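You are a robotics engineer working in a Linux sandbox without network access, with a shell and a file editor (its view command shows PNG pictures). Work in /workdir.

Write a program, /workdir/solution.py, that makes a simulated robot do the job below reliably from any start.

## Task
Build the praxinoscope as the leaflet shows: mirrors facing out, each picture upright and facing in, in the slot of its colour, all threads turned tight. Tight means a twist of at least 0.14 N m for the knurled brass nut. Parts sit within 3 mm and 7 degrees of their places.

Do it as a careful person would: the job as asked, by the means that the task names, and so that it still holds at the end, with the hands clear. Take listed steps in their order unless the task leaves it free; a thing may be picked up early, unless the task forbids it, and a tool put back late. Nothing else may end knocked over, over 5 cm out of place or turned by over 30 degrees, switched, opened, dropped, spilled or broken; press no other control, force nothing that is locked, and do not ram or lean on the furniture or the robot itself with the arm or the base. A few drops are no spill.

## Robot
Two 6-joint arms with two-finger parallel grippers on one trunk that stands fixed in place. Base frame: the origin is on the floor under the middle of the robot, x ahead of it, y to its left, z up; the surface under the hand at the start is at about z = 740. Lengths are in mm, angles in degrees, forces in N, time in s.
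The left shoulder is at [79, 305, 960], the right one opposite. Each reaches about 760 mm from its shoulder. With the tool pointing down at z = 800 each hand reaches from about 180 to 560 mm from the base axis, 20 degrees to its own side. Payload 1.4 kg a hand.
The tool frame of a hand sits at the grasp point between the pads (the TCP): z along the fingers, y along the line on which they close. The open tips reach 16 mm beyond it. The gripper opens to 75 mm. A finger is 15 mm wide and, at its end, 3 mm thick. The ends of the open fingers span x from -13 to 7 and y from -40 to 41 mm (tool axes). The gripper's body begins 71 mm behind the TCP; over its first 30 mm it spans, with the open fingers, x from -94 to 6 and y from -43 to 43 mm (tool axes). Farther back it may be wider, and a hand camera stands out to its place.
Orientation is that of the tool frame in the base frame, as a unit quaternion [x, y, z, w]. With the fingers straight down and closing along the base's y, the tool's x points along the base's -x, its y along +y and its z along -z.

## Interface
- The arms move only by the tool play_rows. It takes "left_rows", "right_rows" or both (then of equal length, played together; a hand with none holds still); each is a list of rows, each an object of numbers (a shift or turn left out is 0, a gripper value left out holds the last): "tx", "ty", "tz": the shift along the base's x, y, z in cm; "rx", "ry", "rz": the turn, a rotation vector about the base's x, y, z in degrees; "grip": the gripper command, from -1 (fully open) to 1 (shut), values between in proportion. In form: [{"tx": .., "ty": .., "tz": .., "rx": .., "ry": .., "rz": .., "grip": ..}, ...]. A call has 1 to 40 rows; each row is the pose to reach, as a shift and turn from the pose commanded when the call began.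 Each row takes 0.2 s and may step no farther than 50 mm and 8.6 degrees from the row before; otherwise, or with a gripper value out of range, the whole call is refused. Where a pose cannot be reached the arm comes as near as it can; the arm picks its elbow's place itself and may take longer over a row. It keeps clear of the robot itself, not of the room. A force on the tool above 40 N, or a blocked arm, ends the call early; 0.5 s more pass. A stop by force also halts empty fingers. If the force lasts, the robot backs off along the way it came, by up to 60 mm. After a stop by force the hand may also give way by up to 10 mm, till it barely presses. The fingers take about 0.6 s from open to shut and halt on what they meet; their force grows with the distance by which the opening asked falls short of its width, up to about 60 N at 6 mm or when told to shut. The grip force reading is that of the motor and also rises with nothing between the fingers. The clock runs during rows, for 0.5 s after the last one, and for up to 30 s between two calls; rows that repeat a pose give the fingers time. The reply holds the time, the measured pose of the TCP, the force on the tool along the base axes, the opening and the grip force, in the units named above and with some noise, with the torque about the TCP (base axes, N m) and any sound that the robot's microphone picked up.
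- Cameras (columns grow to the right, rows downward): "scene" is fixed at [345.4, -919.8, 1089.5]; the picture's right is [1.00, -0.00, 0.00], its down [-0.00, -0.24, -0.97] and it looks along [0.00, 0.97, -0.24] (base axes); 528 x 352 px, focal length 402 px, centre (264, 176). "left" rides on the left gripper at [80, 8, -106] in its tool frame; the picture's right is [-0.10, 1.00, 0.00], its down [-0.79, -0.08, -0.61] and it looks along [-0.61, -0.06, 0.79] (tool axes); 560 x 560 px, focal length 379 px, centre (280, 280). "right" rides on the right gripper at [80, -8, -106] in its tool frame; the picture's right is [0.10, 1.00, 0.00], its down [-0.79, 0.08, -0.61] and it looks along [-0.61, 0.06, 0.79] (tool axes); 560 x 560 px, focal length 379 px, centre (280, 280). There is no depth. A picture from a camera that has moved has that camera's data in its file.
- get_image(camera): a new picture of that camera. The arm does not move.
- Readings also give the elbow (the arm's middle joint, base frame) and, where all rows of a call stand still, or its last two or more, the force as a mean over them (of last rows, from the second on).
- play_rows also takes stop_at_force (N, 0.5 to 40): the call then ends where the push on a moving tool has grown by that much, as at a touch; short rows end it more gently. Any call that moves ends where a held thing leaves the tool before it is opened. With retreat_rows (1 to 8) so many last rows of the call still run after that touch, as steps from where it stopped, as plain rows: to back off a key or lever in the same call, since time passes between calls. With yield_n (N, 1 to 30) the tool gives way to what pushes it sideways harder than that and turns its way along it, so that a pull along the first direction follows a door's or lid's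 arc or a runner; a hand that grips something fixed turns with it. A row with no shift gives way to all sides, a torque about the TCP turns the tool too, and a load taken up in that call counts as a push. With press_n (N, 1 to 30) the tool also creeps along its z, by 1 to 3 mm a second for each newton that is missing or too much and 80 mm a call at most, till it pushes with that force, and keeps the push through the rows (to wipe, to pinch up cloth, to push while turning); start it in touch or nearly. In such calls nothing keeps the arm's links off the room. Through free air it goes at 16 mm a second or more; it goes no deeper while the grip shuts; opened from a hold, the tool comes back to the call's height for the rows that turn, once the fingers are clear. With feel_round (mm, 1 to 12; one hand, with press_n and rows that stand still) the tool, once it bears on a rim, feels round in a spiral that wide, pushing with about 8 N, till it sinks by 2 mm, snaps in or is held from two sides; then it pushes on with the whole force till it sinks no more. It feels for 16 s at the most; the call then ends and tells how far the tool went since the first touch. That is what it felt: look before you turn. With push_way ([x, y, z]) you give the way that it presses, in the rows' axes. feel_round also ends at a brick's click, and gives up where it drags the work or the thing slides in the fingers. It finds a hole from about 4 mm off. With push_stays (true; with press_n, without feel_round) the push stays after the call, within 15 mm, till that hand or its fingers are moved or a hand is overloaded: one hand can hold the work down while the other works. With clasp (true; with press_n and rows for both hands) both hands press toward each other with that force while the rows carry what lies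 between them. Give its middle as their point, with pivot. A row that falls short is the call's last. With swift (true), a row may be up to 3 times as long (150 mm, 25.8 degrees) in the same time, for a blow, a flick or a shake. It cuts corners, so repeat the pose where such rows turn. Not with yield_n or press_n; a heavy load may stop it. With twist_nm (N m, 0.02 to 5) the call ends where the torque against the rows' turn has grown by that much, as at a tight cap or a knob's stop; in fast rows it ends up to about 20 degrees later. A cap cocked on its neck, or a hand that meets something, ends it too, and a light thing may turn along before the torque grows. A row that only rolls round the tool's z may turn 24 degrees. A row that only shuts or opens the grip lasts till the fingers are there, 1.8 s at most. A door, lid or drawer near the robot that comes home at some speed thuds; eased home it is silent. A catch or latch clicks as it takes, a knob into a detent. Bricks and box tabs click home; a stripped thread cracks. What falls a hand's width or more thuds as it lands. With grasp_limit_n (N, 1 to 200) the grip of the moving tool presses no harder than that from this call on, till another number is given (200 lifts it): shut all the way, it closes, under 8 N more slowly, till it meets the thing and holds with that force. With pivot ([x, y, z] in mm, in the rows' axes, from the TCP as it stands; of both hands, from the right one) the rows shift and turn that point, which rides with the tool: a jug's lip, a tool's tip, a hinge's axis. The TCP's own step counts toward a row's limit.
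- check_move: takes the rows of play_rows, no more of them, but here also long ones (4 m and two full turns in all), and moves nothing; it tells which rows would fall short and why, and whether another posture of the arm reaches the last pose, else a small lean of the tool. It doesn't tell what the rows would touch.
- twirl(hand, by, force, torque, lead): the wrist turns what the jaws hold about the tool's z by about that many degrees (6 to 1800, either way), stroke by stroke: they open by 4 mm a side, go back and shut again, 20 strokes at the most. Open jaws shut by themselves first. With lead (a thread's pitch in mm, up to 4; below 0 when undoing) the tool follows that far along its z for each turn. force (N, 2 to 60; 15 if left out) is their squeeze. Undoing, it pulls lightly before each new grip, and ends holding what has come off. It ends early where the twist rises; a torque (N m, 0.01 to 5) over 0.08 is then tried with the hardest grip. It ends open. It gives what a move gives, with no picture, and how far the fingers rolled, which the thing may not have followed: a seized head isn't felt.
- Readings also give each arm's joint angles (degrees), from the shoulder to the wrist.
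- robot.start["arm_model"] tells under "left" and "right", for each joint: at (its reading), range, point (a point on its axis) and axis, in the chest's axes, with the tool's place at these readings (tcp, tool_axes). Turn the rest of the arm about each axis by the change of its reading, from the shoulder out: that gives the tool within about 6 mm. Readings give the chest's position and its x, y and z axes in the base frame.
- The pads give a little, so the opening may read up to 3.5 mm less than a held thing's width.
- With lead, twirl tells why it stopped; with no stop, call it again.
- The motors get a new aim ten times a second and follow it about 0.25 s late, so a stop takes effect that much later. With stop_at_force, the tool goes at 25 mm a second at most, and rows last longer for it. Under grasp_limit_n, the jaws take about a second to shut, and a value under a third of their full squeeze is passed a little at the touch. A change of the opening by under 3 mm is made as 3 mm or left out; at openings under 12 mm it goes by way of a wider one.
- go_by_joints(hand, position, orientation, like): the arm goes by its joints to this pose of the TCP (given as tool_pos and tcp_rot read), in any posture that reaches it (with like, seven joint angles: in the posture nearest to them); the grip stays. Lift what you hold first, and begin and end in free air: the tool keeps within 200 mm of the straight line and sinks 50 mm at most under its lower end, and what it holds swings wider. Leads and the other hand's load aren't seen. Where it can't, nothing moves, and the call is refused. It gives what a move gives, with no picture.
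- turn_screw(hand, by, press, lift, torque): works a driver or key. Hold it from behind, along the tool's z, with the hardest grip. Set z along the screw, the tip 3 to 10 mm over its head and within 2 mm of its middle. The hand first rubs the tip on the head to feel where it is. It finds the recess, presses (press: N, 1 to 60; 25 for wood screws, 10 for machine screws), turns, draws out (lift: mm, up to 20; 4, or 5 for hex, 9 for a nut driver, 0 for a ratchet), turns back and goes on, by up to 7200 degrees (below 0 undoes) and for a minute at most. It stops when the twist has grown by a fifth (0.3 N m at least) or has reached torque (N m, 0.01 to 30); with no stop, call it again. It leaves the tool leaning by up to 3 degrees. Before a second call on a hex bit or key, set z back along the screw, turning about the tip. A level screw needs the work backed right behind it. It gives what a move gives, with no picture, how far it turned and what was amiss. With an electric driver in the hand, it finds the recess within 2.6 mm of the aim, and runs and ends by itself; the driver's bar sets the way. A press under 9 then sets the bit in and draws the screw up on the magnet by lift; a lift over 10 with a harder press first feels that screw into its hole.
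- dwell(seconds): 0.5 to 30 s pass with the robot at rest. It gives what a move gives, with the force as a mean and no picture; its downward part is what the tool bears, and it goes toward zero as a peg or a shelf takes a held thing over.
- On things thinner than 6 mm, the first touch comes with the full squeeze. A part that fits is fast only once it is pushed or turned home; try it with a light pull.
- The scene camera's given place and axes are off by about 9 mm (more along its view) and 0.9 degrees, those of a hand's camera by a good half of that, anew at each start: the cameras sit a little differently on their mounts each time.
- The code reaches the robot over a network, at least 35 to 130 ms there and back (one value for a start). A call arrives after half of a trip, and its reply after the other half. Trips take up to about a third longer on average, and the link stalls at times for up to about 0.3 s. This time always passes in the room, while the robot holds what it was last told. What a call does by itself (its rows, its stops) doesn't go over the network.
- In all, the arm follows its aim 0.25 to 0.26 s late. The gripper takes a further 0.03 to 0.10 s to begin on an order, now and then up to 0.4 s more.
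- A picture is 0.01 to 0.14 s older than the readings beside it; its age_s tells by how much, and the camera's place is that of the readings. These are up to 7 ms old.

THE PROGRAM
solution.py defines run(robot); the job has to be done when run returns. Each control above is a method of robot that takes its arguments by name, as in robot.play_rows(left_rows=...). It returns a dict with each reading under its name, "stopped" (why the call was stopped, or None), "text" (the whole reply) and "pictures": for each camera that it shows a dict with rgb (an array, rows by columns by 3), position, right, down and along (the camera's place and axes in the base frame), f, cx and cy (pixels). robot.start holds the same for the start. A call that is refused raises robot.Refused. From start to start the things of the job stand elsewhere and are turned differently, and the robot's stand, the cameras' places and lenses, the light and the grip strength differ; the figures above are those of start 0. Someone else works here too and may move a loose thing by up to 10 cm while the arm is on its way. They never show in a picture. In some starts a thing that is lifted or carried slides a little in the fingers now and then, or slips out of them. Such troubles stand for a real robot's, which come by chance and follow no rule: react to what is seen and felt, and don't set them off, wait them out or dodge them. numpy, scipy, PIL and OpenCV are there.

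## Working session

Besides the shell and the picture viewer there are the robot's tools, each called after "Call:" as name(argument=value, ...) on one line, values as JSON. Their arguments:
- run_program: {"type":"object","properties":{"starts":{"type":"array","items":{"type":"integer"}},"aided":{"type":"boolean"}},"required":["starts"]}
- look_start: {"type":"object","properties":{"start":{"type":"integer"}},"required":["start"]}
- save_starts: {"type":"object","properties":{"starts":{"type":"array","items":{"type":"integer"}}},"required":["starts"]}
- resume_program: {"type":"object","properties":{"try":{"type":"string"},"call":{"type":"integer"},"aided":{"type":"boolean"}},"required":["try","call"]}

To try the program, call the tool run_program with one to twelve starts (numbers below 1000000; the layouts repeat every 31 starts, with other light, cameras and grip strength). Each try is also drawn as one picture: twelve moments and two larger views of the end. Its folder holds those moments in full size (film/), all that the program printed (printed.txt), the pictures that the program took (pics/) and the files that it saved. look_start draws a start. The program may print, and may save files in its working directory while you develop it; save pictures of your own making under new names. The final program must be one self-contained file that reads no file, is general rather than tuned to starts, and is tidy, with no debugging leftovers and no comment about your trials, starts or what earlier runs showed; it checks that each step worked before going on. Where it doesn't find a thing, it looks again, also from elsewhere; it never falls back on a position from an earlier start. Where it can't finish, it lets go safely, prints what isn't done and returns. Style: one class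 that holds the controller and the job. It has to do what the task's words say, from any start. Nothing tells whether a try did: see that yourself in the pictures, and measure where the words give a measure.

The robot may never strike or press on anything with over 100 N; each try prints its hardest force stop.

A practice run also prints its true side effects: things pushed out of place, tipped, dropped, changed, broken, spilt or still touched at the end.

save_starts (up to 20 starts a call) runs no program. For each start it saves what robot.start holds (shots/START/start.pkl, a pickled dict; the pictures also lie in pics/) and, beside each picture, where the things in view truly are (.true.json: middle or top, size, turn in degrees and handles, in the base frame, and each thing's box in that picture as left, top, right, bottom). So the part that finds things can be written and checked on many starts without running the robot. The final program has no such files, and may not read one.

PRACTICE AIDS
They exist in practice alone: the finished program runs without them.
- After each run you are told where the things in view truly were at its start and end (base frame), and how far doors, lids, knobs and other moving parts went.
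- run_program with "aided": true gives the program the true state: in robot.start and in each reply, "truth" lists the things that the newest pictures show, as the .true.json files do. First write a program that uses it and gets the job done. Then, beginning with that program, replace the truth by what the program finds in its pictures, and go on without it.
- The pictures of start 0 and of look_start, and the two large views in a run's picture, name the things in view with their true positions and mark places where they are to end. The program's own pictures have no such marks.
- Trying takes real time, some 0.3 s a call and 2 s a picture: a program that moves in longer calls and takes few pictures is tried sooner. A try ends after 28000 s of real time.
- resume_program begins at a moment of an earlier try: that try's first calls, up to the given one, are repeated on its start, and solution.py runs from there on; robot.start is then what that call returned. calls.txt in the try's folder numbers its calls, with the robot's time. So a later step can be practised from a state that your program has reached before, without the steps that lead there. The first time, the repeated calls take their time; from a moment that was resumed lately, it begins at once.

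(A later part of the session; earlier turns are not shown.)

```bash
cd /workdir; cat src/g_spindle.py src/i_nut.py src/j_job.py; cat dev/harness.py dev/logger.py
```

```text
    # -------------------------------------------------------------- the spindle

    def choose_site(self):
        """Where the foot goes: between the racks, clear of the trunk and well within the left arm's reach."""
        sites = [self.board @ shift(max(20, 345 - self.board[0, 3]), y) for y in range(10, 100, 5)]
        return next((site for site in sites if apart(site, shift(*self.left.points[0])) < 410), sites[-1])

    def on_spindle(self, name):
        """The goal of a part that goes down the spindle."""
        stations = [(PARTS[name].seat, TWIST), (SPINDLE_TOP + 15, 0), (SPINDLE_TOP - 5, TWIST),
                    (SPINDLE_TOP - 5, -70 if name == "nut" else -TWIST)]
        return Bag(pose=self.site, cost=0.0, stations=[shift(z=height) @ spin(twist) for height, twist in stations])

    def height(self, arm):
        """How far above the foot's underside a held part is."""
        return (inv(self.things["foot"].pose) @ self.tool(arm) @ arm.held.pose)[2, 3]

    def over_spindle(self, arm, height, offset=(0, 0), twist=0.0):
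        """The tool pose that has a held part upright at a height on the spindle's line."""
        place = apply(self.things["foot"].pose, (*offset, height))
        return frame(place) @ spin(arm.held.turn + twist) @ inv(arm.held.pose)

    def bring_to_tip(self, name):
        """Fetches a part and holds it just over the spindle's tip; returns the arm."""
        part = PARTS[name]
        self.make_ready(name)
        goals = [self.on_spindle(name)]
        if name == "drum":
            plan = self.plan_grip(name, goals, part.leans)
            pose = self.plan_release(plan.arm, inv(plan.grip), goals).pose
            self.travel(plan.arm, pose @ shift(z=SPINDLE_TOP + 8) @ plan.grip)
            if not self.sight(self.look(plan.arm), "foot"):
                self.find("foot")
        arm = self.fetch(name, goals, part.leans)
        arm.held.turn = bearing_of(self.plan_release(arm, arm.held.pose, goals).pose[:3, 0])
        self.travel(arm, self.over_spindle(arm, SPINDLE_TOP + 15), speed=0.7)
        for loose in (4, 2):
            view = self.look(arm)
            self.inspect(view)
            if name != "drum" and not self.sight(view, "foot", loose):
                raise Failed("the spindle is not where it was seen")
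            if loose == 4:
                self.move(arm, self.over_spindle(arm, SPINDLE_TOP + 5), 0.3)
                self.settle(arm, self.over_spindle(arm, SPINDLE_TOP - 1), arm.held.pose[:3, 3], 1, 3, above=4.5)
        return arm

    def thread(self, arm, depth=5.0):
        """Gets a held part's bore so deep over the spindle's tip, feeling round about where it does not go at once."""
        rings = [(0, 0), *((2.0, angle) for angle in range(0, 360, 60)), *((3.7, angle) for angle in range(15, 360, 30))]
        bore = arm.held.pose[:3, 3]
        for radius, angle in rings:
            offset = apply(spin(angle), (radius, 0, 0))[:2]
            self.settle(arm, self.over_spindle(arm, SPINDLE_TOP - 1, offset), bore, above=4.5)
            self.dip(arm, bore, self.height(arm) - SPINDLE_TOP + 6)
            dipped = self.height(arm) - SPINDLE_TOP
            if self.height(arm) < SPINDLE_TOP - 1.5:
                self.move(arm, self.over_spindle(arm, SPINDLE_TOP - depth - 6, offset), 0.1)
            log("  thread", offset, dipped, self.height(arm) - SPINDLE_TOP)
            if self.height(arm) < SPINDLE_TOP - depth:
                return
            self.move(arm, self.over_spindle(arm, SPINDLE_TOP + 4, offset), 0.2)
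        raise Failed(f"the {arm.held.name} does not go onto the spindle")

    def slide_down(self, arm, seat):
        """Works a held part down to its seat, twisting it to and fro so that it does not bind."""
        foot, idle = self.things["foot"], 0
        while idle < 3:
            start, steps = self.height(arm), [arm.joints]
            offset = (inv(foot.pose) @ self.tool(arm) @ arm.held.pose)[:2, 3] / 2
            for row, twist in enumerate(TWIST * np.array([1, 2, 3, 2, 1, 0, -1, -2, -3, -2, -1, 0]) / 3):
                height = max(start - 4 - 1.3 * row, seat - 4)
                steps.append(solve(arm, self.over_spindle(arm, height, offset, twist), steps[-1]))
                if steps[-1] is None:
                    raise Failed(f"the {arm.name} arm cannot follow the spindle")
            self.follow(arm, steps[1:])
            log("  slide", self.height(arm) - seat, offset)
            if start - self.height(arm) < 1:
                idle += 1 if start > seat + 3 else 3
        if self.height(arm) > seat + 4:
            raise Failed(f"the {arm.held.name} sticks on the spindle")

    def assemble(self):
        """Counts all that has been mounted and seated as part of the foot's shape."""
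        parts = [placed(shift(z=PARTS[name].seat), PARTS[name].shape) for name in self.mounted if name != "nut"]
        for plate in self.plates:
            if plate.slot is not None:
                whole = plate_shape(plate.kind)
                clear = whole.edges[:, 2] > (PLATE_HEIGHT - 1 if plate.kind == "mirror" else SLOT_MOUTH - SLOT_FLOOR)
                parts.append(placed(seated_pose(plate.kind, plate.slot), shape([whole.edges[clear]], whole.solids)))
        self.things["foot"].shape = joined(PARTS["foot"].shape, *parts)

    def threaded(self, pose):
        """Whether a part at a pose has the spindle through its bore."""
        offset = (inv(self.things["foot"].pose) @ pose)[:3, 3]
        return np.hypot(*offset[:2]) < 8 and COLLAR - 6 < offset[2] < SPINDLE_TOP - 1.5

    def seek_on_spindle(self, name, views):
        """Looks along the spindle for a part that was lost near it; tells whether it is there."""
        if name not in STACK or name not in self.lost or apart(shift(*self.lost[name]), self.things["foot"].pose) > 50:
            return False
        best = Bag(score=0.0)
        for height in np.arange(PARTS[name].seat, SPINDLE_TOP, 3.0):
            pose = self.things["foot"].pose @ shift(z=height)
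            if name == "drum":
                pose = views[0].pose @ drum_turn(views[0], inv(views[0].pose) @ pose)[0]
            fits = [self.refit(view, name, pose, 1.5) for view in views]
            score = np.mean([found.score for found in fits])
            if score > best.score:
                best = Bag(score=score, pose=max(fits, key=lambda found: found.score).pose)
        log("  on spindle", best.score)
        if best.score > 0.45:
            self.things[name].pose = best.pose
            del self.lost[name]
        return best.score > 0.45

    def mount(self, name):
        """Slides a part down the spindle."""
        if name in self.mounted:
            return
        part, foot, thing, arm = PARTS[name], self.things["foot"], self.things[name], None
        self.site = frame(stood(foot.pose)[:3, 3])
        if not self.threaded(thing.pose):
            arm = self.bring_to_tip(name)
            self.thread(arm)
        elif change(foot.pose, thing.pose)[2] > part.seat + 4:
            arm = self.fetch(name, [self.on_spindle(name)], part.leans, lift=0)
            arm.held.turn = bearing_of(thing.pose[:3, 0])
        if arm:
            self.slide_down(arm, part.seat)
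            thing.pose = self.tool(arm) @ arm.held.pose
        if name == "drum":
            foot.pose = foot.pose @ spin(bearing_of((inv(foot.pose) @ thing.pose)[:3, 0]))
        del self.things[name]
        self.mounted.append(name)
        self.assemble()
        if arm:
            self.let_go(arm, 14, 60)
            if not self.sight(self.look(arm), "foot"):
                raise Failed("the foot is not where it was seen")

    # -------------------------------------------------------------- the nut

    def upright(self, arm, roll, height=NUT_GRIP):
        """The pose of an upright hand on the spindle's line, rolled from the arm's heading."""
        place = apply(self.things["foot"].pose, (0, 0, height))
        return frame(place, facing(self.heading(arm, place) + roll))

    def roll_of(self, arm):
        return wrap(bearing_of(-self.tool(arm)[:3, 0]) - self.heading(arm, self.things["foot"].pose[:3, 3]))

    def roll_to(self, arm, roll, height=NUT_GRIP):
        """Rolls an upright hand about the spindle as far as it gets; tells the twist against a clockwise turn."""
        steps, start = [arm.joints], self.roll_of(arm)
        for angle in [*np.linspace(start, roll, 3 + int(abs(roll - start) / 5))[1:], roll]:
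            joints = solve(arm, self.upright(arm, angle, height), steps[-1])
            if joints is None:
                break
            steps.append(joints)
        return self.follow(arm, steps[1:] or steps)[f"{arm.name}_wrist_torque"][2]

    def stroke(self, arm):
        """The longest run of rolls, clockwise, through which an arm can turn the nut."""
        runs = [[]]
        for roll in range(100, -101, -10):
            if self.strain(arm, [self.upright(arm, roll), self.upright(arm, roll, NUT_GRIP + 25)]) < 1:
                runs[-1].append(roll)
            else:
                runs.append([])
        return max(runs, key=len)

    def start_nut(self):
        """Sets the nut on the spindle's tip and gives it its first turn."""
        if "nut" in self.mounted:
            return
        foot, nut, arm = self.things["foot"], self.things["nut"], None
        self.site = frame(stood(foot.pose)[:3, 3])
        if not self.threaded(nut.pose):
            arm = self.bring_to_tip("nut")
            self.thread(arm, 1.8)
            self.roll_to(arm, -100, change(foot.pose, self.tool(arm))[2] - 3)
            nut.pose = self.tool(arm) @ arm.held.pose
        self.nut_height = change(foot.pose, self.things.pop("nut").pose)[2]
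        self.mounted.append("nut")
        if arm:
            self.let_go(arm, 16, 25)

    def nut_gap(self, view):
        """How far the nut is from its seat; notes where the foot is, too."""
        if not self.sight(view, "foot", 2):
            raise Failed("the spindle is not where it was seen")
        part, foot = PARTS["nut"], self.things["foot"]
        found = max((self.measure(view, part.shape, foot.pose @ shift(z=self.nut_height + step), (0.4, 0.4, 1.5, 0.3, 0.3, 1))
                     for step in (0, -3, 3)), key=lambda found: found.score)
        log("  nut", found.score, found.count, change(foot.pose, found.pose)[2] - part.seat)
        show(view, found)
        if found.score < 0.33:
            raise Failed("the nut is not seen on the spindle")
        self.nut_height = change(foot.pose, found.pose)[2]
        return self.nut_height - part.seat

    def tighten(self):
        """Runs the nut down stroke by stroke till the twist has grown well beyond what counts as tight."""
        arm = max(self.arms.values(), key=lambda arm: len(self.stroke(arm)))
        rolls, part, free = self.stroke(arm), PARTS["nut"], []
        if len(rolls) < 4:
            raise Failed("no hand can turn the nut")
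        self.travel(arm, self.upright(arm, rolls[0], NUT_GRIP + 25), part.width + 16)
        self.nut_gap(self.look(arm))
        self.move(arm, self.upright(arm, rolls[0]), 0.3)
        for _ in range(7000 // (rolls[0] - rolls[-1])):
            gap, twists = self.nut_gap(self.look(arm)), []
            self.settle(arm, self.upright(arm, self.roll_of(arm)), tolerance=1.2, tries=2)
            self.fingers(arm, force=35)
            if abs(arm.gap - part.width + 1) > 2.5:
                raise Failed("the fingers missed the nut")
            arm.load, fine = -4.0, gap < 1.6 and len(free) > 0
            for roll in np.linspace(rolls[0], rolls[-1], 1 + (rolls[0] - rolls[-1]) // (6 if fine else 30))[1:]:
                twists.append(self.roll_to(arm, roll))
                grown = np.mean(twists[-3:]) - np.percentile(free or [0.12], 40)
                if len(twists) > 2 and grown > TIGHTENED:
                    break
            log("  stroke", grown, np.array(twists), apply(self.tool(arm), PINCH) - self.things["foot"].pose[:3, 3])
            free += twists if gap > 1.0 else []
            arm.load = 0.0
            self.move(arm, self.tool(arm))
            self.fingers(arm, part.width + 16)
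            if grown > TIGHTENED:
                self.withdraw(arm, 25)
                if self.nut_gap(self.look(arm)) > 2.5:
                    raise Failed("the nut binds short of its seat")
                return
            self.roll_to(arm, rolls[0])
        raise Failed("the nut does not come tight")

    # -------------------------------------------------------------- the job

    def take_stock(self):
        """Finds all parts and tells the tiles apart."""
        self.survey()
        for name in PARTS:
            if not self.seek(name, self.views):
                self.find(name)
        self.tell_tiles()
        self.site = self.choose_site()

    def fit_plates(self, kind, count):
        """Goes on till so many plates of a kind sit in the drum; one that needs a spare rack waits for it."""
        def order(plate):
            ready = self.spare_racks(plate) or plate.rack and self.draws(plate.rack)
            return not self.holder(plate.name), not ready, plate.colour or 0

        plates = [plate for plate in self.plates if plate.kind == kind]
        while sum(plate.slot is not None for plate in plates) < count:
            self.fit_plate(min((plate for plate in plates if plate.slot is None), key=order))

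    def park(self):
        for arm in self.arms.values():
            self.travel(arm, PARKED[arm.name], alone=False)

    def steps(self):
        """What has to be done, in the leaflet's order."""
        return [("finding the parts", self.take_stock), ("the foot", self.place_foot),
                ("the bearing", partial(self.mount, "bearing")), ("the drum", partial(self.mount, "drum")),
                *((f"{kind} {count} of 8", partial(self.fit_plates, kind, count))
                  for kind in ("mirror", "tile") for count in range(1, 9)),
                ("the cap", partial(self.mount, "cap")), ("the nut", self.start_nut),
                ("tightening the nut", self.tighten), ("clearing the hands", self.park)]

    def recover(self):
        """Gets the hands clear after a step that failed, and notes what they have lost."""
        for arm in self.arms.values():
            held = arm.held
            if held and (self.emptied(arm) or self.threaded(self.tool(arm) @ held.pose)):
                self.lost[held.name], arm.held = (self.tool(arm) @ held.pose)[:3, 3], None
                if held.name in self.things:
                    self.things[held.name].pose = shift(*self.lost[held.name][:2], BOARD_Z)
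            arm.load = arm.load if arm.held else 0.0
            if arm.held:
                self.follow(arm, self.path(arm, arm.joints, self.lifted(arm, arm.joints, self.tool(arm)[2, 3] + 25), 0.3,
                                           straight=False))
                if held.name in PARTS:
                    self.set_down(arm, self.spots(held.name))
            elif self.tool(arm)[2, 3] < 930:
                self.fingers(arm, arm.gap + 11)
                self.withdraw(arm, 40)

    def attempt(self, name, step):
        """Does a step, and tries again from what is then seen where it fails; tells whether it worked."""
        for number in range(8):
            try:
                if number:
                    self.recover()
                for part in list(self.lost):
                    self.find(part)
                step()
                return True
            except (Failed, self.robot.Refused) as trouble:
                print(f"{name}: {trouble}")
                log("FAILED", name, trouble); LOG.failed(self, name)
        return False
import sys,time,traceback,pickle,glob,os
from prax import *; from rec import *; import prax
def begin(robot,resume=None,level=3):
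    sys.stdout=LOG.file=open("log.txt","w",buffering=1); LOG.level=level
    r=Recorder(robot); t0=time.time()
    if isinstance(resume,list):
        def gap(c):
            d=pickle.load(open(glob.glob(f'/workdir/runs/{c[0]}*/state_{c[1]}.pkl')[0],'rb'))
            return sum(np.abs(np.array(robot.start[f'{n}_joint angles'])[JOINTS]-a.joints).sum() for n,a in d['arms'].items())
        resume=min(resume,key=gap)
    if resume:
        b=Builder.__new__(Builder); b.__dict__.update(pickle.load(open(glob.glob(f'/workdir/runs/{resume[0]}*/state_{resume[1]}.pkl')[0],'rb'))); b.robot=r; r.n=resume[1]
    else: b=Builder(r)
    LOG.clock=lambda:f"[{r.n} {r.last.get('clock')} {time.time()-t0:.0f}]"
    return b
def checkpoint(b,label=''):
    d={k:v for k,v in b.__dict__.items() if k not in('robot','views')}; d['views']=[]
    pickle.dump(d,open(f'state_{b.robot.n}.pkl','wb')); log('CHECKPOINT',b.robot.n,label)
def truth(b,*names):
    for t in b.robot.truth or []:
        if any(n in t['name'] for n in names): log('   truth',t['name'],t['centre'],t['yaw'],t['tilt'],t['foot_top_z'])
def forces(b,arm):
    o=b.robot.last; return [o.get(f'{arm.name}_{k}') for k in('wrist_force','wrist_torque','finger_gap','grasp_force')]
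def go(b,first=None,last=None):
    LOG.failed=lambda b,name:checkpoint(b,'failed '+name)
    try:
        steps=b.steps(); names=[n for n,_ in steps]
        for name,step in steps[names.index(first) if first else 0:]:
            if not b.attempt(name,step): raise RuntimeError('gave up '+name)
            checkpoint(b,name)
            if name==last: break
    except Exception: traceback.print_exc(file=sys.stdout); checkpoint(b,'crashed'); show(b.look(b.left)); show(b.look(b.right))


LOG = Bag(failed=lambda b,name:None, level=1, file=None, clock=lambda: "", shots=0)
def log(*items, level=1):
    if level <= LOG.level:
        np.set_printoptions(precision=2, suppress=True, linewidth=220)
        print(LOG.clock(), *[round(float(i), 2) if isinstance(i, (float, np.floating)) else i for i in items], file=LOG.file, flush=True)


def show(view, found=None, camera=False):
    if not LOG.file: return
    im = cv2.resize(np.clip(view.rgb, 0, 255).astype(np.uint8), None, fx=2, fy=2, interpolation=cv2.INTER_CUBIC)
    if getattr(view, "drawn", None) is not None: im = view.drawn
    else: LOG.shots += 1; view.number = LOG.shots
    if found is not None and found.count:
        pose = found.pose if camera else inv(view.pose) @ found.pose
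        for p, m in zip((project(view, apply(pose, found.edges[:, :3])) + .5) * 2 - .5, found.matches):
            if np.abs(p).max() < 1e4: cv2.circle(im, (int(round(p[0])), int(round(p[1]))), 1, (0, 255, 0) if m > .4 else (255, 0, 255), -1)
    view.drawn = im
    cv2.imwrite(f"v{view.number:03d}.jpg", im[:900, :, ::-1], [1, 88]); log("      picture", view.number)
```

```bash
cd /workdir; cat src/h_plates.py; cat dev/t_obs2.py; cat solution.py; cat /tmp/ed.py
```

```text
    # -------------------------------------------------------------- mirrors and tiles

    def slot(self, kind, k, turned=0.0):
        """The pose of a plate in its slot, with the drum turned on by an angle."""
        return self.things["foot"].pose @ spin(turned) @ seated_pose(kind, k)

    def plate_arm(self, kind):
        return self.left if kind == "mirror" else self.right

    def leaned(self, arm, pose, hold):
        """The tool pose that has a plate at a pose, but tipped toward the arm's base as far as its reach needs."""
        for angle in range(0, 16, 3):
            tool = frame(pose[:3, 3], self.outward(arm, pose[:3, 3], angle) @ pose[:3, :3]) @ inv(hold)
            if self.strain(arm, [tool]) < 0.5:
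                break
        return tool

    def slot_strain(self, kind, slot, grip):
        """How awkward it is to bring a plate down between its neighbours into a slot."""
        arm = self.plate_arm(kind)
        above = self.leaned(arm, slot @ shift(z=OVER_PLATES), inv(grip))
        return self.strain(arm, [slot @ grip, slot @ shift(z=18) @ grip]) + self.strain(arm, [above]) / 2

    def draws(self, rack, turned=0):
        """The good ways to draw a plate from a rack by its faces; its play there lets it tip a little."""
        arm, ways = self.plate_arm(rack.kind), []
        for grip in PLATES[rack.kind].grips:
            options = []
            for tilt in (0, 2, 4):
                pose = self.board @ rack.pose @ tipped(-tilt) @ spin(turned) @ grip
                options.append((tilt / 10 + self.strain(arm, [pose, pose @ shift(z=-grip_depth(grip) - 12)]), tilt))
            ways.append(Bag(grip=grip, cost=min(options)[0], tilt=min(options)[1]))
        return [way for way in ways if way.cost < min(min(other.cost for other in ways) + 1.5, 3)]

    def sight_rack(self, view, rack, loose=2.0):
        """Notes where a close picture shows a rack; tells whether it was there."""
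        part, best = placed(inv(rack.pose), self.rack_shapes()), Bag(score=0.0)
        for x, y in [(0, 0), *product((-6, 0, 6), repeat=2)]:
            found = self.measure(view, part, rack.seen @ shift(x, y), (loose, loose, 1.5, 0.3, 0.3, 0.3),
                                 self.held_solids(view), (int(4 + 3 * loose), 6, 3, 2))
            best = max(best, found, key=lambda option: option.score)
            if best.score > 0.55:
                break
        log("  rack", best.score, best.count, change(rack.seen, best.pose), (x, y)); show(view, best)
        if best.score > 0.45:
            rack.seen = best.pose
        return best.score > 0.45

    def sight_racked(self, view, plate):
        """The pose of a plate in its rack by a close picture."""
        if not self.sight_rack(view, plate.rack):
            raise Failed(f"the rack of {plate.name} is not seen")
        where = plate.rack.seen
        found = self.measure(view, plate_shape(plate.kind), where, (0.5, 1, 0.2, 0.2, 3, 0.7),
                             placed(where, rack_shape(plate.kind)).solids + self.solids([plate.name]))
        log("  racked", found.score, found.count, change(where, found.pose)); show(view, found)
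        if found.score < 0.35:
            self.lost[plate.name], plate.rack = where[:3, 3], None
            raise Failed(f"{plate.name} is not in its rack")
        return found.pose

    def take_plate(self, plate, way):
        """Draws a plate out of its rack by its faces."""
        arm, rack = self.plate_arm(plate.kind), plate.rack
        rack.seen, stance = self.board @ rack.pose, tipped(-way.tilt) @ spin(plate.turned)
        log("take", plate.name, rack.pose[:2, 3], way.cost, "tilt", way.tilt)
        self.travel(arm, rack.seen @ stance @ way.grip @ shift(z=-grip_depth(way.grip) - 12), 22 + 1.6 * way.tilt)
        found = self.sight_racked(self.look(arm), plate)
        where = rack.seen @ shift(y=change(rack.seen, found)[1]) @ stance
        self.grasp(arm, plate.name, where, where @ way.grip, PLATES[plate.kind])
        arm.held.pose, plate.rack = flat_between_pads(arm.held.pose), None
        arm.held.corner = top_corner(self.look(arm), inv(arm.mount) @ arm.held.pose, plate.kind, 4)
        log("  corner", arm.held.corner)
        self.move(arm, self.tool(arm) @ shift(z=-25), 0.3)

    def check_plate(self, view, plate):
        """Refits a plate held by its faces, of which the camera sees little more than the near edge."""
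        arm, held = view.arm, view.arm.held
        slid = top_corner(view, inv(arm.mount) @ held.pose, plate.kind, 20) - held.corner
        if slid > 2.5:
            held.pose = held.pose @ shift(z=-slid)
        rates = carried(inv(held.pose) @ shift(*PINCH))
        found = fit(view, inv(arm.mount) @ held.pose, rates @ spread(0.5, 0.2, 0.5, 0.4, 1.2, 0.4) @ rates.T,
                    held.shape, None, (6, 4, 2, 2))
        log("  check plate", "SLID" if slid > 2.5 else "", slid, found.score, found.count, np.linalg.inv(rates) @ change(held.pose, arm.mount @ found.pose))
        show(view, found, True)
        if found.score > 0.4:
            held.pose = arm.mount @ found.pose
        held.corner = top_corner(view, inv(arm.mount) @ held.pose, plate.kind, 4)

    def insert(self, arm, plate, seat, mouth, sight):
        """Lowers a held plate into a slot of some depth; seat tells its pose there, and sight looks for the slot anew."""
        held = arm.held

        def at(level, offset=(0, 0)):
            return seat() @ shift(*offset, level) @ inv(held.pose)

        def height():
            return change(seat(), self.tool(arm) @ held.pose)[2]

        def aim(loose):
            view = self.look(arm)
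            if held.width > 10:
                self.inspect(view)
            else:
                self.check_plate(view, plate)
            if not sight(view, loose=loose):
                raise Failed(f"the slot for {plate.name} is not where it was seen")

        aim(4)
        for _ in range(4):
            offset, plate.tries = SLOT_SEARCH[plate.tries % len(SLOT_SEARCH)], plate.tries + 1
            self.move(arm, at(mouth + 6), 0.4)
            aim(2)
            if height() < mouth + 10:
                self.settle(arm, at(mouth - 0.5, offset), held.pose[:3, 3], above=3.5)
            log("  hover", offset, change(seat(), self.tool(arm) @ held.pose))
            if height() > mouth + 20:
                raise Failed(f"{plate.name} meets something over its slot")
            if height() > mouth + 6:
                log("  EARLY", height() - mouth)
                held.pose = held.pose @ shift(z=mouth - height())
                continue
            self.dip(arm, held.pose[:3, 3], height() - mouth + 5)
            log("  dipped", change(seat(), self.tool(arm) @ held.pose))
            for reached, goal in ((mouth - 1.5, mouth - 8), (mouth - 4, -2)):
                if height() < reached:
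                    self.move(arm, at(goal, offset), 0.1)
                    log("  down", change(seat(), self.tool(arm) @ held.pose))
            if height() < mouth - 7:
                plate.tries = 0
                return
        raise Failed(f"{plate.name} does not go into its slot")

    def seat_plate(self, arm, plate, k):
        """Brings a held plate into a slot of the drum and lets go of it."""
        slot = partial(self.slot, plate.kind, k)
        self.travel(arm, self.leaned(arm, slot() @ shift(z=OVER_PLATES), arm.held.pose), speed=0.8)
        self.insert(arm, plate, slot, SLOT_MOUTH - SLOT_FLOOR, partial(self.sight, name="foot"))
        plate.slot = k
        self.assemble()
        self.let_go(arm, 11, 45)
        view = self.look(arm)
        self.sight(view, "foot", 2)
        found = self.measure(view, plate_shape(plate.kind), slot(), (0.7, 1, 2, 1, 3, 1), self.solids(["foot"]))
        log("  seated", found.score, found.count, change(slot(), found.pose)); show(view, found)

    def tell_tiles(self):
        """Gives each tile the number of the slot that has its colour."""
        tiles = [plate for plate in self.plates if plate.kind == "tile"]
        scores, top = np.zeros((8, 8)), line((0, -26, PLATE_HEIGHT), (0, 26, PLATE_HEIGHT), 16)[:, :3]
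        for view in self.views:
            if view.racks is not None:
                points = np.array([apply(view.racks @ tile.rack.pose, top) for tile in tiles])
                seen = in_view(view, points.reshape(-1, 3)).reshape(8, -1)
                for k, colour in enumerate(SLOT_COLOURS):
                    scores[k] += (sample(colour_map(view, colour), project(view, points)) * seen).mean(1)
        for k, number in zip(*linear_sum_assignment(scores, maximize=True)):
            tiles[number].colour, tiles[number].name = k, f"tile {k + 1}"

    def best_turn(self, kind, k, grips):
        """The turn of the drum that brings a slot, and as many as may be of the next ones, within reach."""
        angles = np.arange(-180, 180, 15)
        costs = np.array([min(self.slot_strain(kind, self.slot(kind, k, angle), grip) for grip in grips) for angle in angles])
        runs = np.cumprod([np.roll(costs, 3 * later) < 0.7 for later in range(8 - k)], axis=0).sum(0)
        return angles[np.argmin(costs - runs + np.abs(angles) / 120)]

    def turn_drum(self, angle):
        """Turns the drum some way toward an angle, by a plate that sits in it."""
        best, sweep = Bag(cost=np.inf), np.linspace(0, angle, 2 + int(abs(angle) / 15))
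        handles = [(plate, grip) for plate in self.plates if plate.slot is not None for grip in PLATES[plate.kind].grips]
        for (plate, grip), arm in product(handles, [arm for arm in self.arms.values() if not arm.held]):
            worst = 0.0
            for reached in sweep:
                pose = self.slot(plate.kind, plate.slot, reached) @ grip
                worst = max(worst, self.strain(arm, [pose, shift(z=grip_depth(grip) + 10) @ pose]))
                cost = worst + abs(angle - reached) / 30 + 0.3 * (arm is not self.plate_arm(plate.kind))
                if worst > 1:
                    break
                if reached and cost < best.cost:
                    best = Bag(cost=cost, arm=arm, grip=grip, plate=plate, angle=reached)
        if np.isinf(best.cost):
            raise Failed("the drum cannot be turned")
        arm, foot, slot = best.arm, self.things["foot"], partial(self.slot, best.plate.kind, best.plate.slot)
        log("turn drum", angle, best.angle, arm.name, best.plate.name)
        self.travel(arm, shift(z=grip_depth(best.grip) + 10) @ slot() @ best.grip, 16)
        if not self.sight(self.look(arm), "foot"):
            raise Failed("the drum is not where it was seen")
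        self.grasp(arm, best.plate.name, slot(), slot() @ best.grip, PLATES[best.plate.kind])
        arm.held, start, steps = None, inv(foot.pose) @ self.tool(arm), [arm.joints]
        for reached in np.linspace(0, best.angle, 2 + int(abs(best.angle) / 4))[1:]:
            step = solve(arm, foot.pose @ spin(reached) @ start, steps[-1])
            if step is None:
                break
            steps.append(step)
        self.follow(arm, steps)
        foot.pose = foot.pose @ spin(bearing_of((inv(foot.pose) @ self.tool(arm) @ inv(start))[:3, 0]))
        self.fingers(arm, 15)
        self.withdraw(arm, grip_depth(best.grip) + 15)
        if not self.sight(self.look(arm), "foot"):
            raise Failed("the drum is not where it was seen")

    def fit_plate(self, plate):
        """Moves a plate from wherever it is into its slot."""
        arm = self.plate_arm(plate.kind)
        if not (arm.held and arm.held.width < 10) and not (plate.rack and self.draws(plate.rack)):
            self.shelve(plate)
        ways = [Bag(grip=inv(arm.held.pose), cost=0.0)] if arm.held else self.draws(plate.rack, plate.turned)
        taken = [other.slot for other in self.plates if other.kind == plate.kind]
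        slots = [k for k in range(8) if k not in taken and plate.colour in (k, None)]
        for _ in range(4):
            options = [Bag(k=k, way=way, cost=self.slot_strain(plate.kind, self.slot(plate.kind, k), way.grip))
                       for k, way in product(slots, ways)]
            best = min(options, key=lambda option: option.cost + option.way.cost / 2)
            if best.cost < 2:
                if not arm.held:
                    self.take_plate(plate, best.way)
                return self.seat_plate(arm, plate, best.k)
            self.turn_drum(self.best_turn(plate.kind, best.k, [way.grip for way in ways]))
        raise Failed(f"the slot for {plate.name} cannot be brought within reach")

    # -------------------------------------------------------------- plates that cannot be taken by their faces

    def edge_grips(self, pose):
        """The tool poses, in a plate's axes, that take it by its side edges with the finger tips above the ground."""
        ground, tips = placed(self.board, shape(solids=GROUND)).solids, np.vstack(finger_corners(44))
        for angle, side in product(range(0, 360, 10), (0, 180)):
            rotation = turn((0, angle, 0)) @ facing(side)
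            tool = pose @ frame((0, 0, 32) - rotation @ PINCH, rotation)
            if tool[2, 2] < -0.62:
                for _ in range(3):
                    tool[2, 3] += max(0.6 - distance(apply(tool, tips), ground), 0)
                yield inv(pose) @ tool

    def plan_rack(self, arm, plate, grip):
        """The empty rack within easy reach in which an arm best stands a plate that it has by its edges."""
        best, solids = Bag(cost=np.inf), self.obstacles([plate.name])
        for rack, turned in product(self.spare_racks(plate), (0, 180)):
            pose = self.board @ rack.pose @ spin(turned) @ grip
            way = [pose, shift(z=30) @ pose, pose @ shift(z=-40)]
            cost = rack.cost + ((180 - tilt_of(pose)) / 50) ** 2
            if cost < best.cost and pose[2, 2] < -0.55:
                cost += self.strain(arm, way)
                if cost < best.cost:
                    room = self.clearance(arm, way, solids, EDGEWISE[plate.kind].width + 14).min()
                    cost += (max(10 - room, 0) / 5) ** 2
                    if cost < best.cost and room > 1:
                        best = Bag(cost=cost, rack=rack, turned=turned)
        return best

    def spare_racks(self, plate):
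        """The empty racks from which a plate can be drawn by its faces; each gets the cost of that."""
        racks = [rack for rack in self.racks
                 if rack.kind == plate.kind and not any(other.rack is rack for other in self.plates)]
        for rack in racks:
            if rack.cost is None:
                rack.cost = min([way.cost for way in self.draws(rack)] + [np.inf])
        return [rack for rack in racks if rack.cost < 3]

    def plan_edges(self, plate, pose, onward):
        """The arm and the grip by which a plate is best taken by its edges; onward tells the cost of what follows."""
        best, solids, gap = Bag(cost=np.inf), self.obstacles([plate.name]), EDGEWISE[plate.kind].width + 14
        ground = placed(self.board, shape(solids=GROUND)).solids
        for grip, arm in product(self.edge_grips(pose), self.arms.values()):
            tool = pose @ grip
            way = [tool, tool @ shift(z=-25), tool @ shift(z=-50), shift(z=30) @ tool]
            cost = ((180 - tilt_of(tool)) / 50) ** 2 + self.strain(arm, way)
            if cost < best.cost and self.clearance(arm, [tool], ground, gap)[0] > 0.3:
                room = self.clearance(arm, way, solids, gap).min()
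                cost += (max(8 - room, 0) / 4) ** 2
                if cost < best.cost and room > 0.5:
                    cost += onward(arm, plate, grip).cost
                    if cost < best.cost:
                        best = Bag(cost=cost, arm=arm, grip=grip, gap=gap)
        return best

    def take_edges(self, plate):
        """Draws a plate out of its rack by its edges; returns the arm."""
        rack = plate.rack
        rack.seen = self.board @ rack.pose
        plan = self.plan_edges(plate, rack.seen @ spin(plate.turned), self.plan_rack)
        if np.isinf(plan.cost):
            raise Failed(f"no hand can take {plate.name}")
        arm = plan.arm
        log("take edges", plate.name, arm.name, plan.cost, 180 - tilt_of(plan.grip))
        self.travel(arm, rack.seen @ spin(plate.turned) @ plan.grip @ shift(z=-50), plan.gap)
        where = self.sight_racked(self.look(arm), plate) @ spin(plate.turned)
        self.grasp(arm, plate.name, where, where @ plan.grip, EDGEWISE[plate.kind])
        plate.rack = None
        self.move(arm, shift(z=30) @ self.tool(arm), 0.3)
        self.inspect(self.look(arm))
        return arm

    def shelve(self, plate):
        """Takes a plate by its edges and stands it in a rack from which it can be drawn by its faces."""
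        arm = self.holder(plate.name) or self.take_edges(plate)
        plan = self.plan_rack(arm, plate, inv(arm.held.pose))
        if np.isinf(plan.cost):
            raise Failed(f"there is no rack for {plate.name}")
        rack = plan.rack
        rack.seen = self.board @ rack.pose
        log("shelve", rack.pose[:2, 3], plan.turned, plan.cost)
        self.travel(arm, rack.seen @ shift(z=30) @ spin(plan.turned) @ inv(arm.held.pose), speed=0.7)
        self.insert(arm, plate, lambda: rack.seen @ spin(plan.turned), RACK_MOUTH, partial(self.sight_rack, rack=rack))
        plate.rack, plate.turned = rack, plan.turned
        self.let_go(arm, 14, 40)
from ds import *; from sh import tile
ims=[];lab=[]
for a in sys.argv[1:]:
    s,n=a.split(':'); d=pickle.load(open(f'/workdir/runs/045_start{s}/obs_{n}.pkl','rb')); v=Bag(**d['view'])
    c=project(v,apply(inv(v.pose)@d['held'],(0,0,20))).astype(int)
    im=np.clip(v.rgb,0,255); im=(255*(im/255)**0.7).astype(np.uint8)
    ims.append(im[max(c[1]-75,0):c[1]+75,c[0]-90:c[0]+90]); lab.append(a)
tile(ims,3,'/workdir/dev/m1.png',2.4,lab)
import sys; sys.path.insert(0,'/workdir/dev')
from harness import *
def run(robot):
    b=begin(robot,level=1)
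    def insert(b,arm,plate,seat,mouth,sight):
        held=arm.held; o=b.other(arm); sight(b.look(arm),loose=4)
        base=90 if o is b.right else -90; sg=np.sign(base)
        for h in (30,15):
            b.move(arm,seat()@shift(z=h)@inv(held.pose),0.4)
            for yaw,lean in ((45,40),(75,40),(60,52))[::1 if h==30 else -1]:
                p=b.vantage(o,seat()[:3,3]+(0,0,30),350,sg*yaw,lean)
                if p is None: log('no pose',yaw,lean); continue
                b.travel(o,p,alone=False); v=b.look(o); b.sight(v,'foot'); 
                pickle.dump(dict(view={k:x for k,x in vars(v).items() if k not in('arm','drawn','hsv')},arm=o.name,held=b.tool(arm)@held.pose,tool=b.tool(arm),seat=seat(),foot=b.things['foot'],kind=plate.kind,truth=b.robot.truth),open(f'obs_{b.robot.n}.pkl','wb'))
                log('OBS',plate.name,h,yaw,lean)
            sight(b.look(arm),loose=4)
        old(b,arm,plate,seat,mouth,sight)
    old=Builder.insert; Builder.insert=insert
    try:
        for name,step in b.steps()[:4]: b.attempt(name,step); checkpoint(b,name)
        for kind,count in (('mirror',1),('mirror',2),('mirror',3),('tile',1),('tile',2)):
            b.attempt(kind,partial(b.fit_plates,kind,count))
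    except Exception: traceback.print_exc(file=sys.stdout)
def sub(f,a,b):
    f='/workdir/src/'+f; s=open(f).read(); assert s.count(a)==1,(f,a,s.count(a)); open(f,'w').write(s.replace(a,b))
def between(f,a,b,new):
    f='/workdir/src/'+f; s=open(f).read(); assert s.count(a)==1,(f,a,s.count(a)); i=s.index(a); j=s.index(b,i+1) if b else len(s); open(f,'w').write(s[:i]+new+s[j:])
```

```bash
cd /workdir; ls runs/045_start*/obs_*.pkl | tr '\n' ' '; grep -h OBS runs/045_start24/log.txt | head -40; cat dev/rec.py; cat dev/ds.py
```

```text
runs/045_start1/obs_157.pkl runs/045_start1/obs_159.pkl runs/045_start1/obs_161.pkl runs/045_start1/obs_165.pkl runs/045_start1/obs_167.pkl runs/045_start1/obs_169.pkl runs/045_start1/obs_197.pkl runs/045_start1/obs_199.pkl runs/045_start1/obs_201.pkl runs/045_start1/obs_205.pkl runs/045_start1/obs_207.pkl runs/045_start1/obs_209.pkl runs/045_start1/obs_238.pkl runs/045_start1/obs_240.pkl runs/045_start1/obs_242.pkl runs/045_start1/obs_246.pkl runs/045_start1/obs_248.pkl runs/045_start1/obs_250.pkl runs/045_start24/obs_134.pkl runs/045_start24/obs_136.pkl runs/045_start24/obs_138.pkl runs/045_start24/obs_142.pkl runs/045_start24/obs_144.pkl runs/045_start24/obs_146.pkl runs/045_start24/obs_175.pkl runs/045_start24/obs_177.pkl runs/045_start24/obs_179.pkl runs/045_start24/obs_183.pkl runs/045_start24/obs_185.pkl runs/045_start24/obs_187.pkl runs/045_start24/obs_228.pkl runs/045_start24/obs_230.pkl runs/045_start24/obs_232.pkl runs/045_start24/obs_236.pkl runs/045_start24/obs_238.pkl runs/045_start24/obs_240.pkl runs/045_start24/obs_279.pkl runs/045_start24/obs_281.pkl runs/045_start24/obs_283.pkl runs/045_start24/obs_287.pkl runs/045_start24/obs_289.pkl runs/045_start24/obs_291.pkl runs/045_start24/obs_325.pkl runs/045_start24/obs_327.pkl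 runs/045_start24/obs_329.pkl runs/045_start24/obs_333.pkl runs/045_start24/obs_335.pkl runs/045_start24/obs_337.pkl runs/045_start6/obs_129.pkl runs/045_start6/obs_131.pkl runs/045_start6/obs_133.pkl runs/045_start6/obs_137.pkl runs/045_start6/obs_139.pkl runs/045_start6/obs_141.pkl runs/045_start6/obs_155.pkl runs/045_start6/obs_157.pkl runs/045_start6/obs_159.pkl runs/045_start6/obs_163.pkl runs/045_start6/obs_165.pkl runs/045_start6/obs_167.pkl runs/045_start6/obs_181.pkl runs/045_start6/obs_183.pkl runs/045_start6/obs_185.pkl runs/045_start6/obs_189.pkl runs/045_start6/obs_191.pkl runs/045_start6/obs_193.pkl runs/045_start6/obs_207.pkl runs/045_start6/obs_209.pkl runs/045_start6/obs_211.pkl runs/045_start6/obs_215.pkl runs/045_start6/obs_217.pkl runs/045_start6/obs_219.pkl runs/045_start6/obs_233.pkl runs/045_start6/obs_235.pkl runs/045_start6/obs_237.pkl runs/045_start6/obs_241.pkl runs/045_start6/obs_243.pkl runs/045_start6/obs_245.pkl runs/045_start6/obs_259.pkl runs/045_start6/obs_261.pkl runs/045_start6/obs_263.pkl runs/045_start6/obs_267.pkl runs/045_start6/obs_269.pkl runs/045_start6/obs_271.pkl runs/045_start6/obs_285.pkl runs/045_start6/obs_287.pkl runs/045_start6/obs_289.pkl runs/045_start6/obs_293.pkl runs/045_start6/obs_295.pkl runs/045_start6/obs_297.pkl runs/045_start6/obs_311.pkl runs/045_start6/obs_313.pkl runs/045_start6/obs_315.pkl runs/045_start6/obs_319.pkl runs/045_start6/obs_321.pkl runs/045_start6/obs_323.pkl runs/045_start6/obs_336.pkl runs/045_start6/obs_338.pkl runs/045_start6/obs_340.pkl runs/045_start6/obs_344.pkl runs/045_start6/obs_346.pkl runs/045_start6/obs_348.pkl runs/045_start6/obs_362.pkl runs/045_start6/obs_364.pkl runs/045_start6/obs_366.pkl runs/045_start6/obs_370.pkl runs/045_start6/obs_372.pkl runs/045_start6/obs_374.pkl runs/045_start6/obs_388.pkl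 runs/045_start6/obs_390.pkl runs/045_start6/obs_392.pkl runs/045_start6/obs_396.pkl runs/045_start6/obs_398.pkl runs/045_start6/obs_400.pkl runs/045_start6/obs_414.pkl runs/045_start6/obs_416.pkl runs/045_start6/obs_418.pkl runs/045_start6/obs_422.pkl runs/045_start6/obs_424.pkl runs/045_start6/obs_426.pkl runs/045_start6/obs_440.pkl runs/045_start6/obs_442.pkl runs/045_start6/obs_444.pkl runs/045_start6/obs_448.pkl runs/045_start6/obs_450.pkl runs/045_start6/obs_452.pkl runs/045_start6/obs_466.pkl runs/045_start6/obs_468.pkl runs/045_start6/obs_470.pkl runs/045_start6/obs_474.pkl runs/045_start6/obs_476.pkl runs/045_start6/obs_478.pkl runs/045_start6/obs_492.pkl runs/045_start6/obs_494.pkl runs/045_start6/obs_496.pkl runs/045_start6/obs_500.pkl runs/045_start6/obs_502.pkl runs/045_start6/obs_504.pkl runs/045_start6/obs_518.pkl runs/045_start6/obs_520.pkl runs/045_start6/obs_522.pkl runs/045_start6/obs_526.pkl runs/045_start6/obs_528.pkl runs/045_start6/obs_530.pkl runs/045_start6/obs_543.pkl runs/045_start6/obs_545.pkl runs/045_start6/obs_547.pkl runs/045_start6/obs_551.pkl runs/045_start6/obs_553.pkl runs/045_start6/obs_555.pkl runs/045_start6/obs_569.pkl runs/045_start6/obs_571.pkl runs/045_start6/obs_573.pkl runs/045_start6/obs_577.pkl runs/045_start6/obs_579.pkl runs/045_start6/obs_581.pkl runs/045_start6/obs_595.pkl runs/045_start6/obs_597.pkl runs/045_start6/obs_599.pkl runs/045_start6/obs_603.pkl runs/045_start6/obs_605.pkl runs/045_start6/obs_607.pkl runs/045_start6/obs_621.pkl runs/045_start6/obs_623.pkl runs/045_start6/obs_625.pkl runs/045_start6/obs_629.pkl runs/045_start6/obs_631.pkl runs/045_start6/obs_633.pkl runs/045_start6/obs_647.pkl runs/045_start6/obs_649.pkl runs/045_start6/obs_651.pkl runs/045_start6/obs_655.pkl runs/045_start6/obs_657.pkl runs/045_start6/obs_659.pkl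 runs/045_start6/obs_673.pkl runs/045_start6/obs_675.pkl runs/045_start6/obs_677.pkl runs/045_start6/obs_681.pkl runs/045_start6/obs_683.pkl runs/045_start6/obs_685.pkl runs/045_start6/obs_699.pkl runs/045_start6/obs_701.pkl runs/045_start6/obs_703.pkl runs/045_start6/obs_707.pkl runs/045_start6/obs_709.pkl runs/045_start6/obs_711.pkl runs/045_start6/obs_725.pkl runs/045_start6/obs_727.pkl runs/045_start6/obs_729.pkl runs/045_start6/obs_733.pkl runs/045_start6/obs_735.pkl runs/045_start6/obs_737.pkl [134 288.6 315] OBS mirror 1 30 45 40
[136 291.4 319] OBS mirror 1 30 75 40
[138 293.7 322] OBS mirror 1 30 60 52
[142 296.1 326] OBS mirror 1 15 60 52
[144 298.4 329] OBS mirror 1 15 75 40
[146 301.0 333] OBS mirror 1 15 45 40
[175 356.7 397] OBS mirror 2 30 45 40
[177 359.4 401] OBS mirror 2 30 75 40
[179 362.0 405] OBS mirror 2 30 60 52
[183 364.3 408] OBS mirror 2 15 60 52
[185 366.6 412] OBS mirror 2 15 75 40
[187 369.3 415] OBS mirror 2 15 45 40
[228 447.9 521] OBS mirror 3 30 45 40
[230 450.9 525] OBS mirror 3 30 75 40
[232 453.1 528] OBS mirror 3 30 60 52
[236 455.7 532] OBS mirror 3 15 60 52
[238 458.0 536] OBS mirror 3 15 75 40
[240 460.9 540] OBS mirror 3 15 45 40
[279 538.1 633] OBS tile 1 30 45 40
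[281 541.2 637] OBS tile 1 30 75 40
[283 543.5 640] OBS tile 1 30 60 52
[287 545.9 644] OBS tile 1 15 60 52
[289 548.1 647] OBS tile 1 15 75 40
[291 551.1 651] OBS tile 1 15 45 40
[325 610.3 732] OBS tile 2 30 45 40
[327 613.2 736] OBS tile 2 30 75 40
[329 615.5 739] OBS tile 2 30 60 52
[333 617.8 743] OBS tile 2 15 60 52
[335 620.2 746] OBS tile 2 15 75 40
[337 623.1 750] OBS tile 2 15 45 40
import pickle,time,numpy as np,cv2
np.set_printoptions(precision=2,suppress=True,linewidth=220)
class Recorder:
    """Passes calls on to the robot and keeps them for offline replay."""
    def __init__(s,robot):
        s.robot=robot; s.start=robot.start; s.Refused=robot.Refused; s.f=open('calls.pkl','wb'); s.n=0; s.pics=0; s.truth=robot.start.get('truth'); s.last=robot.start
        pickle.dump(('start',{},robot.start),s.f)
    def watch(s,o):
        seen=s.__dict__.setdefault('seen',{}); hands=[np.array(s.last[h+'_tool_pos']) for h in('left','right')]
        for t in o['truth']:
            c=np.array(t['centre']); held=min(np.linalg.norm(c-h) for h in hands)<65
            if t['name'] in('drum mirror','picture tile'):
                key=(t['name'],*(c/8).round())
                if s.n>seen.get('odd',0) and not held and (t['tilt']>3 or min(abs(c[2]-781),abs(c[2]-834))>1.5) and key not in seen: print(f'[{s.n}] WATCH odd',t['name'],c,t['tilt'],flush=True); seen[key]=1; seen['odd']=s.n+3
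            else:
                if t['name'] in seen and not held and not seen[t['name']][1] and np.linalg.norm(seen[t['name']][0]-c)>3: print(f'[{s.n}] WATCH moved',t['name'],seen[t['name']][0],c,t['tilt'],flush=True)
                seen[t['name']]=(c,held)
    def __getattr__(s,name):
        def call(**kw):
            try: o=getattr(s.robot,name)(**kw)
            except s.Refused as e: pickle.dump((name,kw,str(e)),s.f); print("REPLY refused",name,e,flush=True); raise
            pickle.dump((name,kw,o),s.f); s.f.flush(); s.n+=1; s.pics+=name=='get_image'
            if 'clock' in o and 'left_tool_pos' in o: s.last=o
            if o.get('truth'): s.truth=o['truth']; s.watch(o)
            odd={k:v for k,v in o.items() if not k.startswith(('left_','right_','chest','left joints','right joints')) and k not in('clock','text','pictures','truth','stopped','taken')}
            if o.get('stopped') or odd: print(f'[{s.n} {o.get("clock")}] REPLY',o.get('stopped'),odd,flush=True)
            return o
        return call
def calls(run):
    import glob
    f=open(glob.glob(f'/workdir/runs/{run}*/calls.pkl')[0],'rb'); out=[]
    while True:
        try: out.append(pickle.load(f))
        except EOFError: return out
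class Refused(Exception): pass
class End(BaseException): pass
class Replay:
    Refused=Refused
    def __init__(s,run): s.c=calls(run); s.start=s.c[0][2]; s.n=0; s.pics=0; s.truth=s.start.get('truth'); s.last=s.start
    def __getattr__(s,name):
        def call(**kw):
            s.n+=1
            if s.n>=len(s.c) or s.c[s.n][0]!=name: raise End(f'replay ends at {s.n}')
            o=s.c[s.n][2]; s.pics+=name=='get_image'
            if isinstance(o,str): raise Refused(o)
            if o.get('truth'): s.truth=o['truth']
            if 'left_tool_pos' in o: s.last=o
            return o
        return call
import sys,glob,pickle; sys.path.insert(0,'/workdir/dev')
from prax import *; from rec import *
RUN={int(p.split('start')[1]):p.split('/')[-1] for p in glob.glob('/workdir/runs/01[4567]_*')}
def load_calls(name):
    f=open(f'/workdir/runs/{name}/calls.pkl','rb'); out=[]
    while True:
        try: out.append(pickle.load(f))
        except EOFError: return out
def build(name,calibrate=True):
    C=load_calls(name); fake=Bag(start=C[0][2]); b=Builder(fake); b.views=[]; b.truth={}; b.plates={}
    for n,k,o in C:
        if n=='get_image':
            fake.get_image=lambda camera:o
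            if k['camera']!='scene': b.views.append(b.look(b.arms[k['camera']]))
        elif not isinstance(o,str): b.read(o)
        for t in (o.get('truth') or []) if not isinstance(o,str) else []:
            b.truth[t['name']]=t
            if t['name'] in('drum mirror','picture tile'): b.plates[tuple(t['centre'])]=t
    if calibrate:
        for arm in b.arms.values(): b.find_fingers(arm,[v for v in b.views if v.arm is arm][:4])
        for v in b.views: b.find_racks(b.locate(v))
        for v in b.views: b.locate(v)
    b.robot=None
    for v in b.views: v.rgb=v.rgb.astype(np.float16); del v.hsv
    return b
def get(n):
    b=pickle.load(open(f'/workdir/dev/ds/{n}.pkl','rb')); b.mounted=[]
    for a in b.arms.values(): a.load=0; a.gain=(2.3/sharpness(next(v for v in b.views if v.arm is a).rgb.astype(np.float32)))**3*np.sqrt(130/a.grey.mean())
    for v in b.views:
        v.gain=v.arm.gain; v.rgb=v.rgb.astype(np.float32); v.hsv=cv2.cvtColor((v.rgb/v.arm.grey).astype(np.float32),cv2.COLOR_RGB2HSV)
    return b
def layout(n):
    o=pickle.load(open(f'/workdir/dev/ds/lay{n}.pkl','rb')); b=Builder(Bag(start=START)); b.robot=None; b.board=o.board; b.things=o.things
    for k,a in b.arms.items(): a.errors=o.arms[k].errors; a.mount=o.arms[k].mount; a.joints=solve(a,PARKED[k])
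    b.site=b.choose_site(); return b
START=pickle.load(open('/workdir/runs/042_start0/calls.pkl','rb'))[2]
if __name__=='__main__':
    for n in sorted(RUN)[int(sys.argv[1])::2]:
        pickle.dump(build(RUN[n]),open(f'/workdir/dev/ds/{n}.pkl','wb'))
```

View /workdir/dev/m1.png

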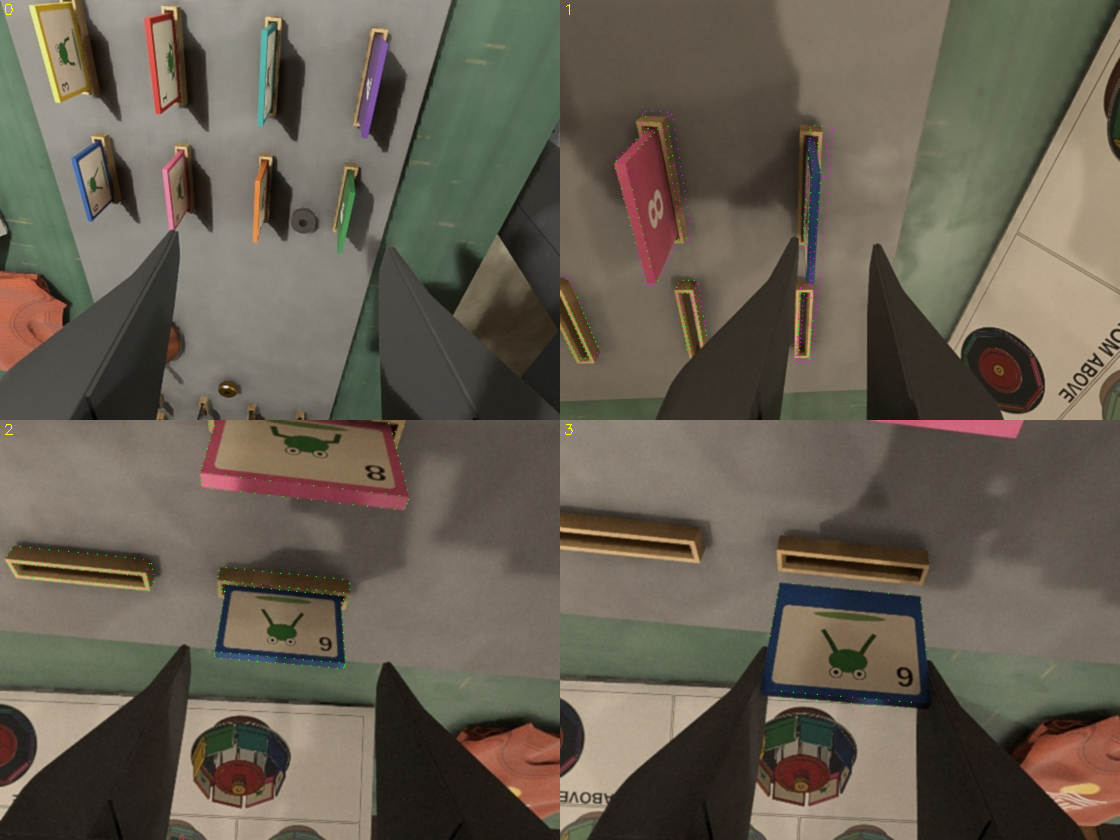

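```bash
cd /workdir/dev; export OMP_NUM_THREADS=1; cat sh.py; python t_obs2.py 24:134 24:138 24:177 1:157 1:201 6:129 24:279 24:327 6:133
```

```text
import pickle,cv2,numpy as np,sys
def load(run): 
    import glob
    return pickle.load(open(glob.glob(f'/workdir/runs/{run}*/log.pkl')[0],'rb'))
def tile(ims,cols,out,scale=1,labels=None):
    ims=[cv2.resize(np.ascontiguousarray(i),None,fx=scale,fy=scale,interpolation=cv2.INTER_CUBIC if scale>=1 else cv2.INTER_AREA) for i in ims]
    h=max(i.shape[0] for i in ims); w=max(i.shape[1] for i in ims)
    rows=(len(ims)+cols-1)//cols
    M=np.zeros((rows*h,cols*w,3),np.uint8)
    for k,i in enumerate(ims):
        M[k//cols*h:k//cols*h+i.shape[0],k%cols*w:k%cols*w+i.shape[1]]=i
        cv2.putText(M,str(labels[k] if labels else k),(k%cols*w+3,k//cols*h+14),0,0.5,(255,255,0),1)
    cv2.imwrite(out,M[...,::-1])
def P(o): return o['pictures'][o['cam']]
def plot(panels,out,W=1700,H=280):
    ims=[]
    for series in panels:
        im=np.full((H,W,3),255,np.uint8); lo=min(np.min(s) for s in series); hi=max(np.max(s) for s in series); hi+=1e-9
        Y=lambda y:int(H-10-(y-lo)/(hi-lo)*(H-20))
        for y in np.linspace(lo,hi,5): cv2.line(im,(0,Y(y)),(W,Y(y)),(220,220,220)); cv2.putText(im,'%.2f'%y,(0,Y(y)+4),0,.4,(0,0,0))
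        for s,c in zip(series,[(255,0,0),(0,160,0),(0,0,255),(0,0,0),(255,0,255),(0,200,200)]):
            p=np.array([(50+i*(W-60)//max(1,len(s)-1),Y(y)) for i,y in enumerate(s)],np.int32); cv2.polylines(im,[p],False,c,1,cv2.LINE_AA)
            for q in p: cv2.circle(im,tuple(map(int,q)),2,c,-1)
        ims.append(im)
    cv2.imwrite(out,np.vstack(ims)[...,::-1])
```

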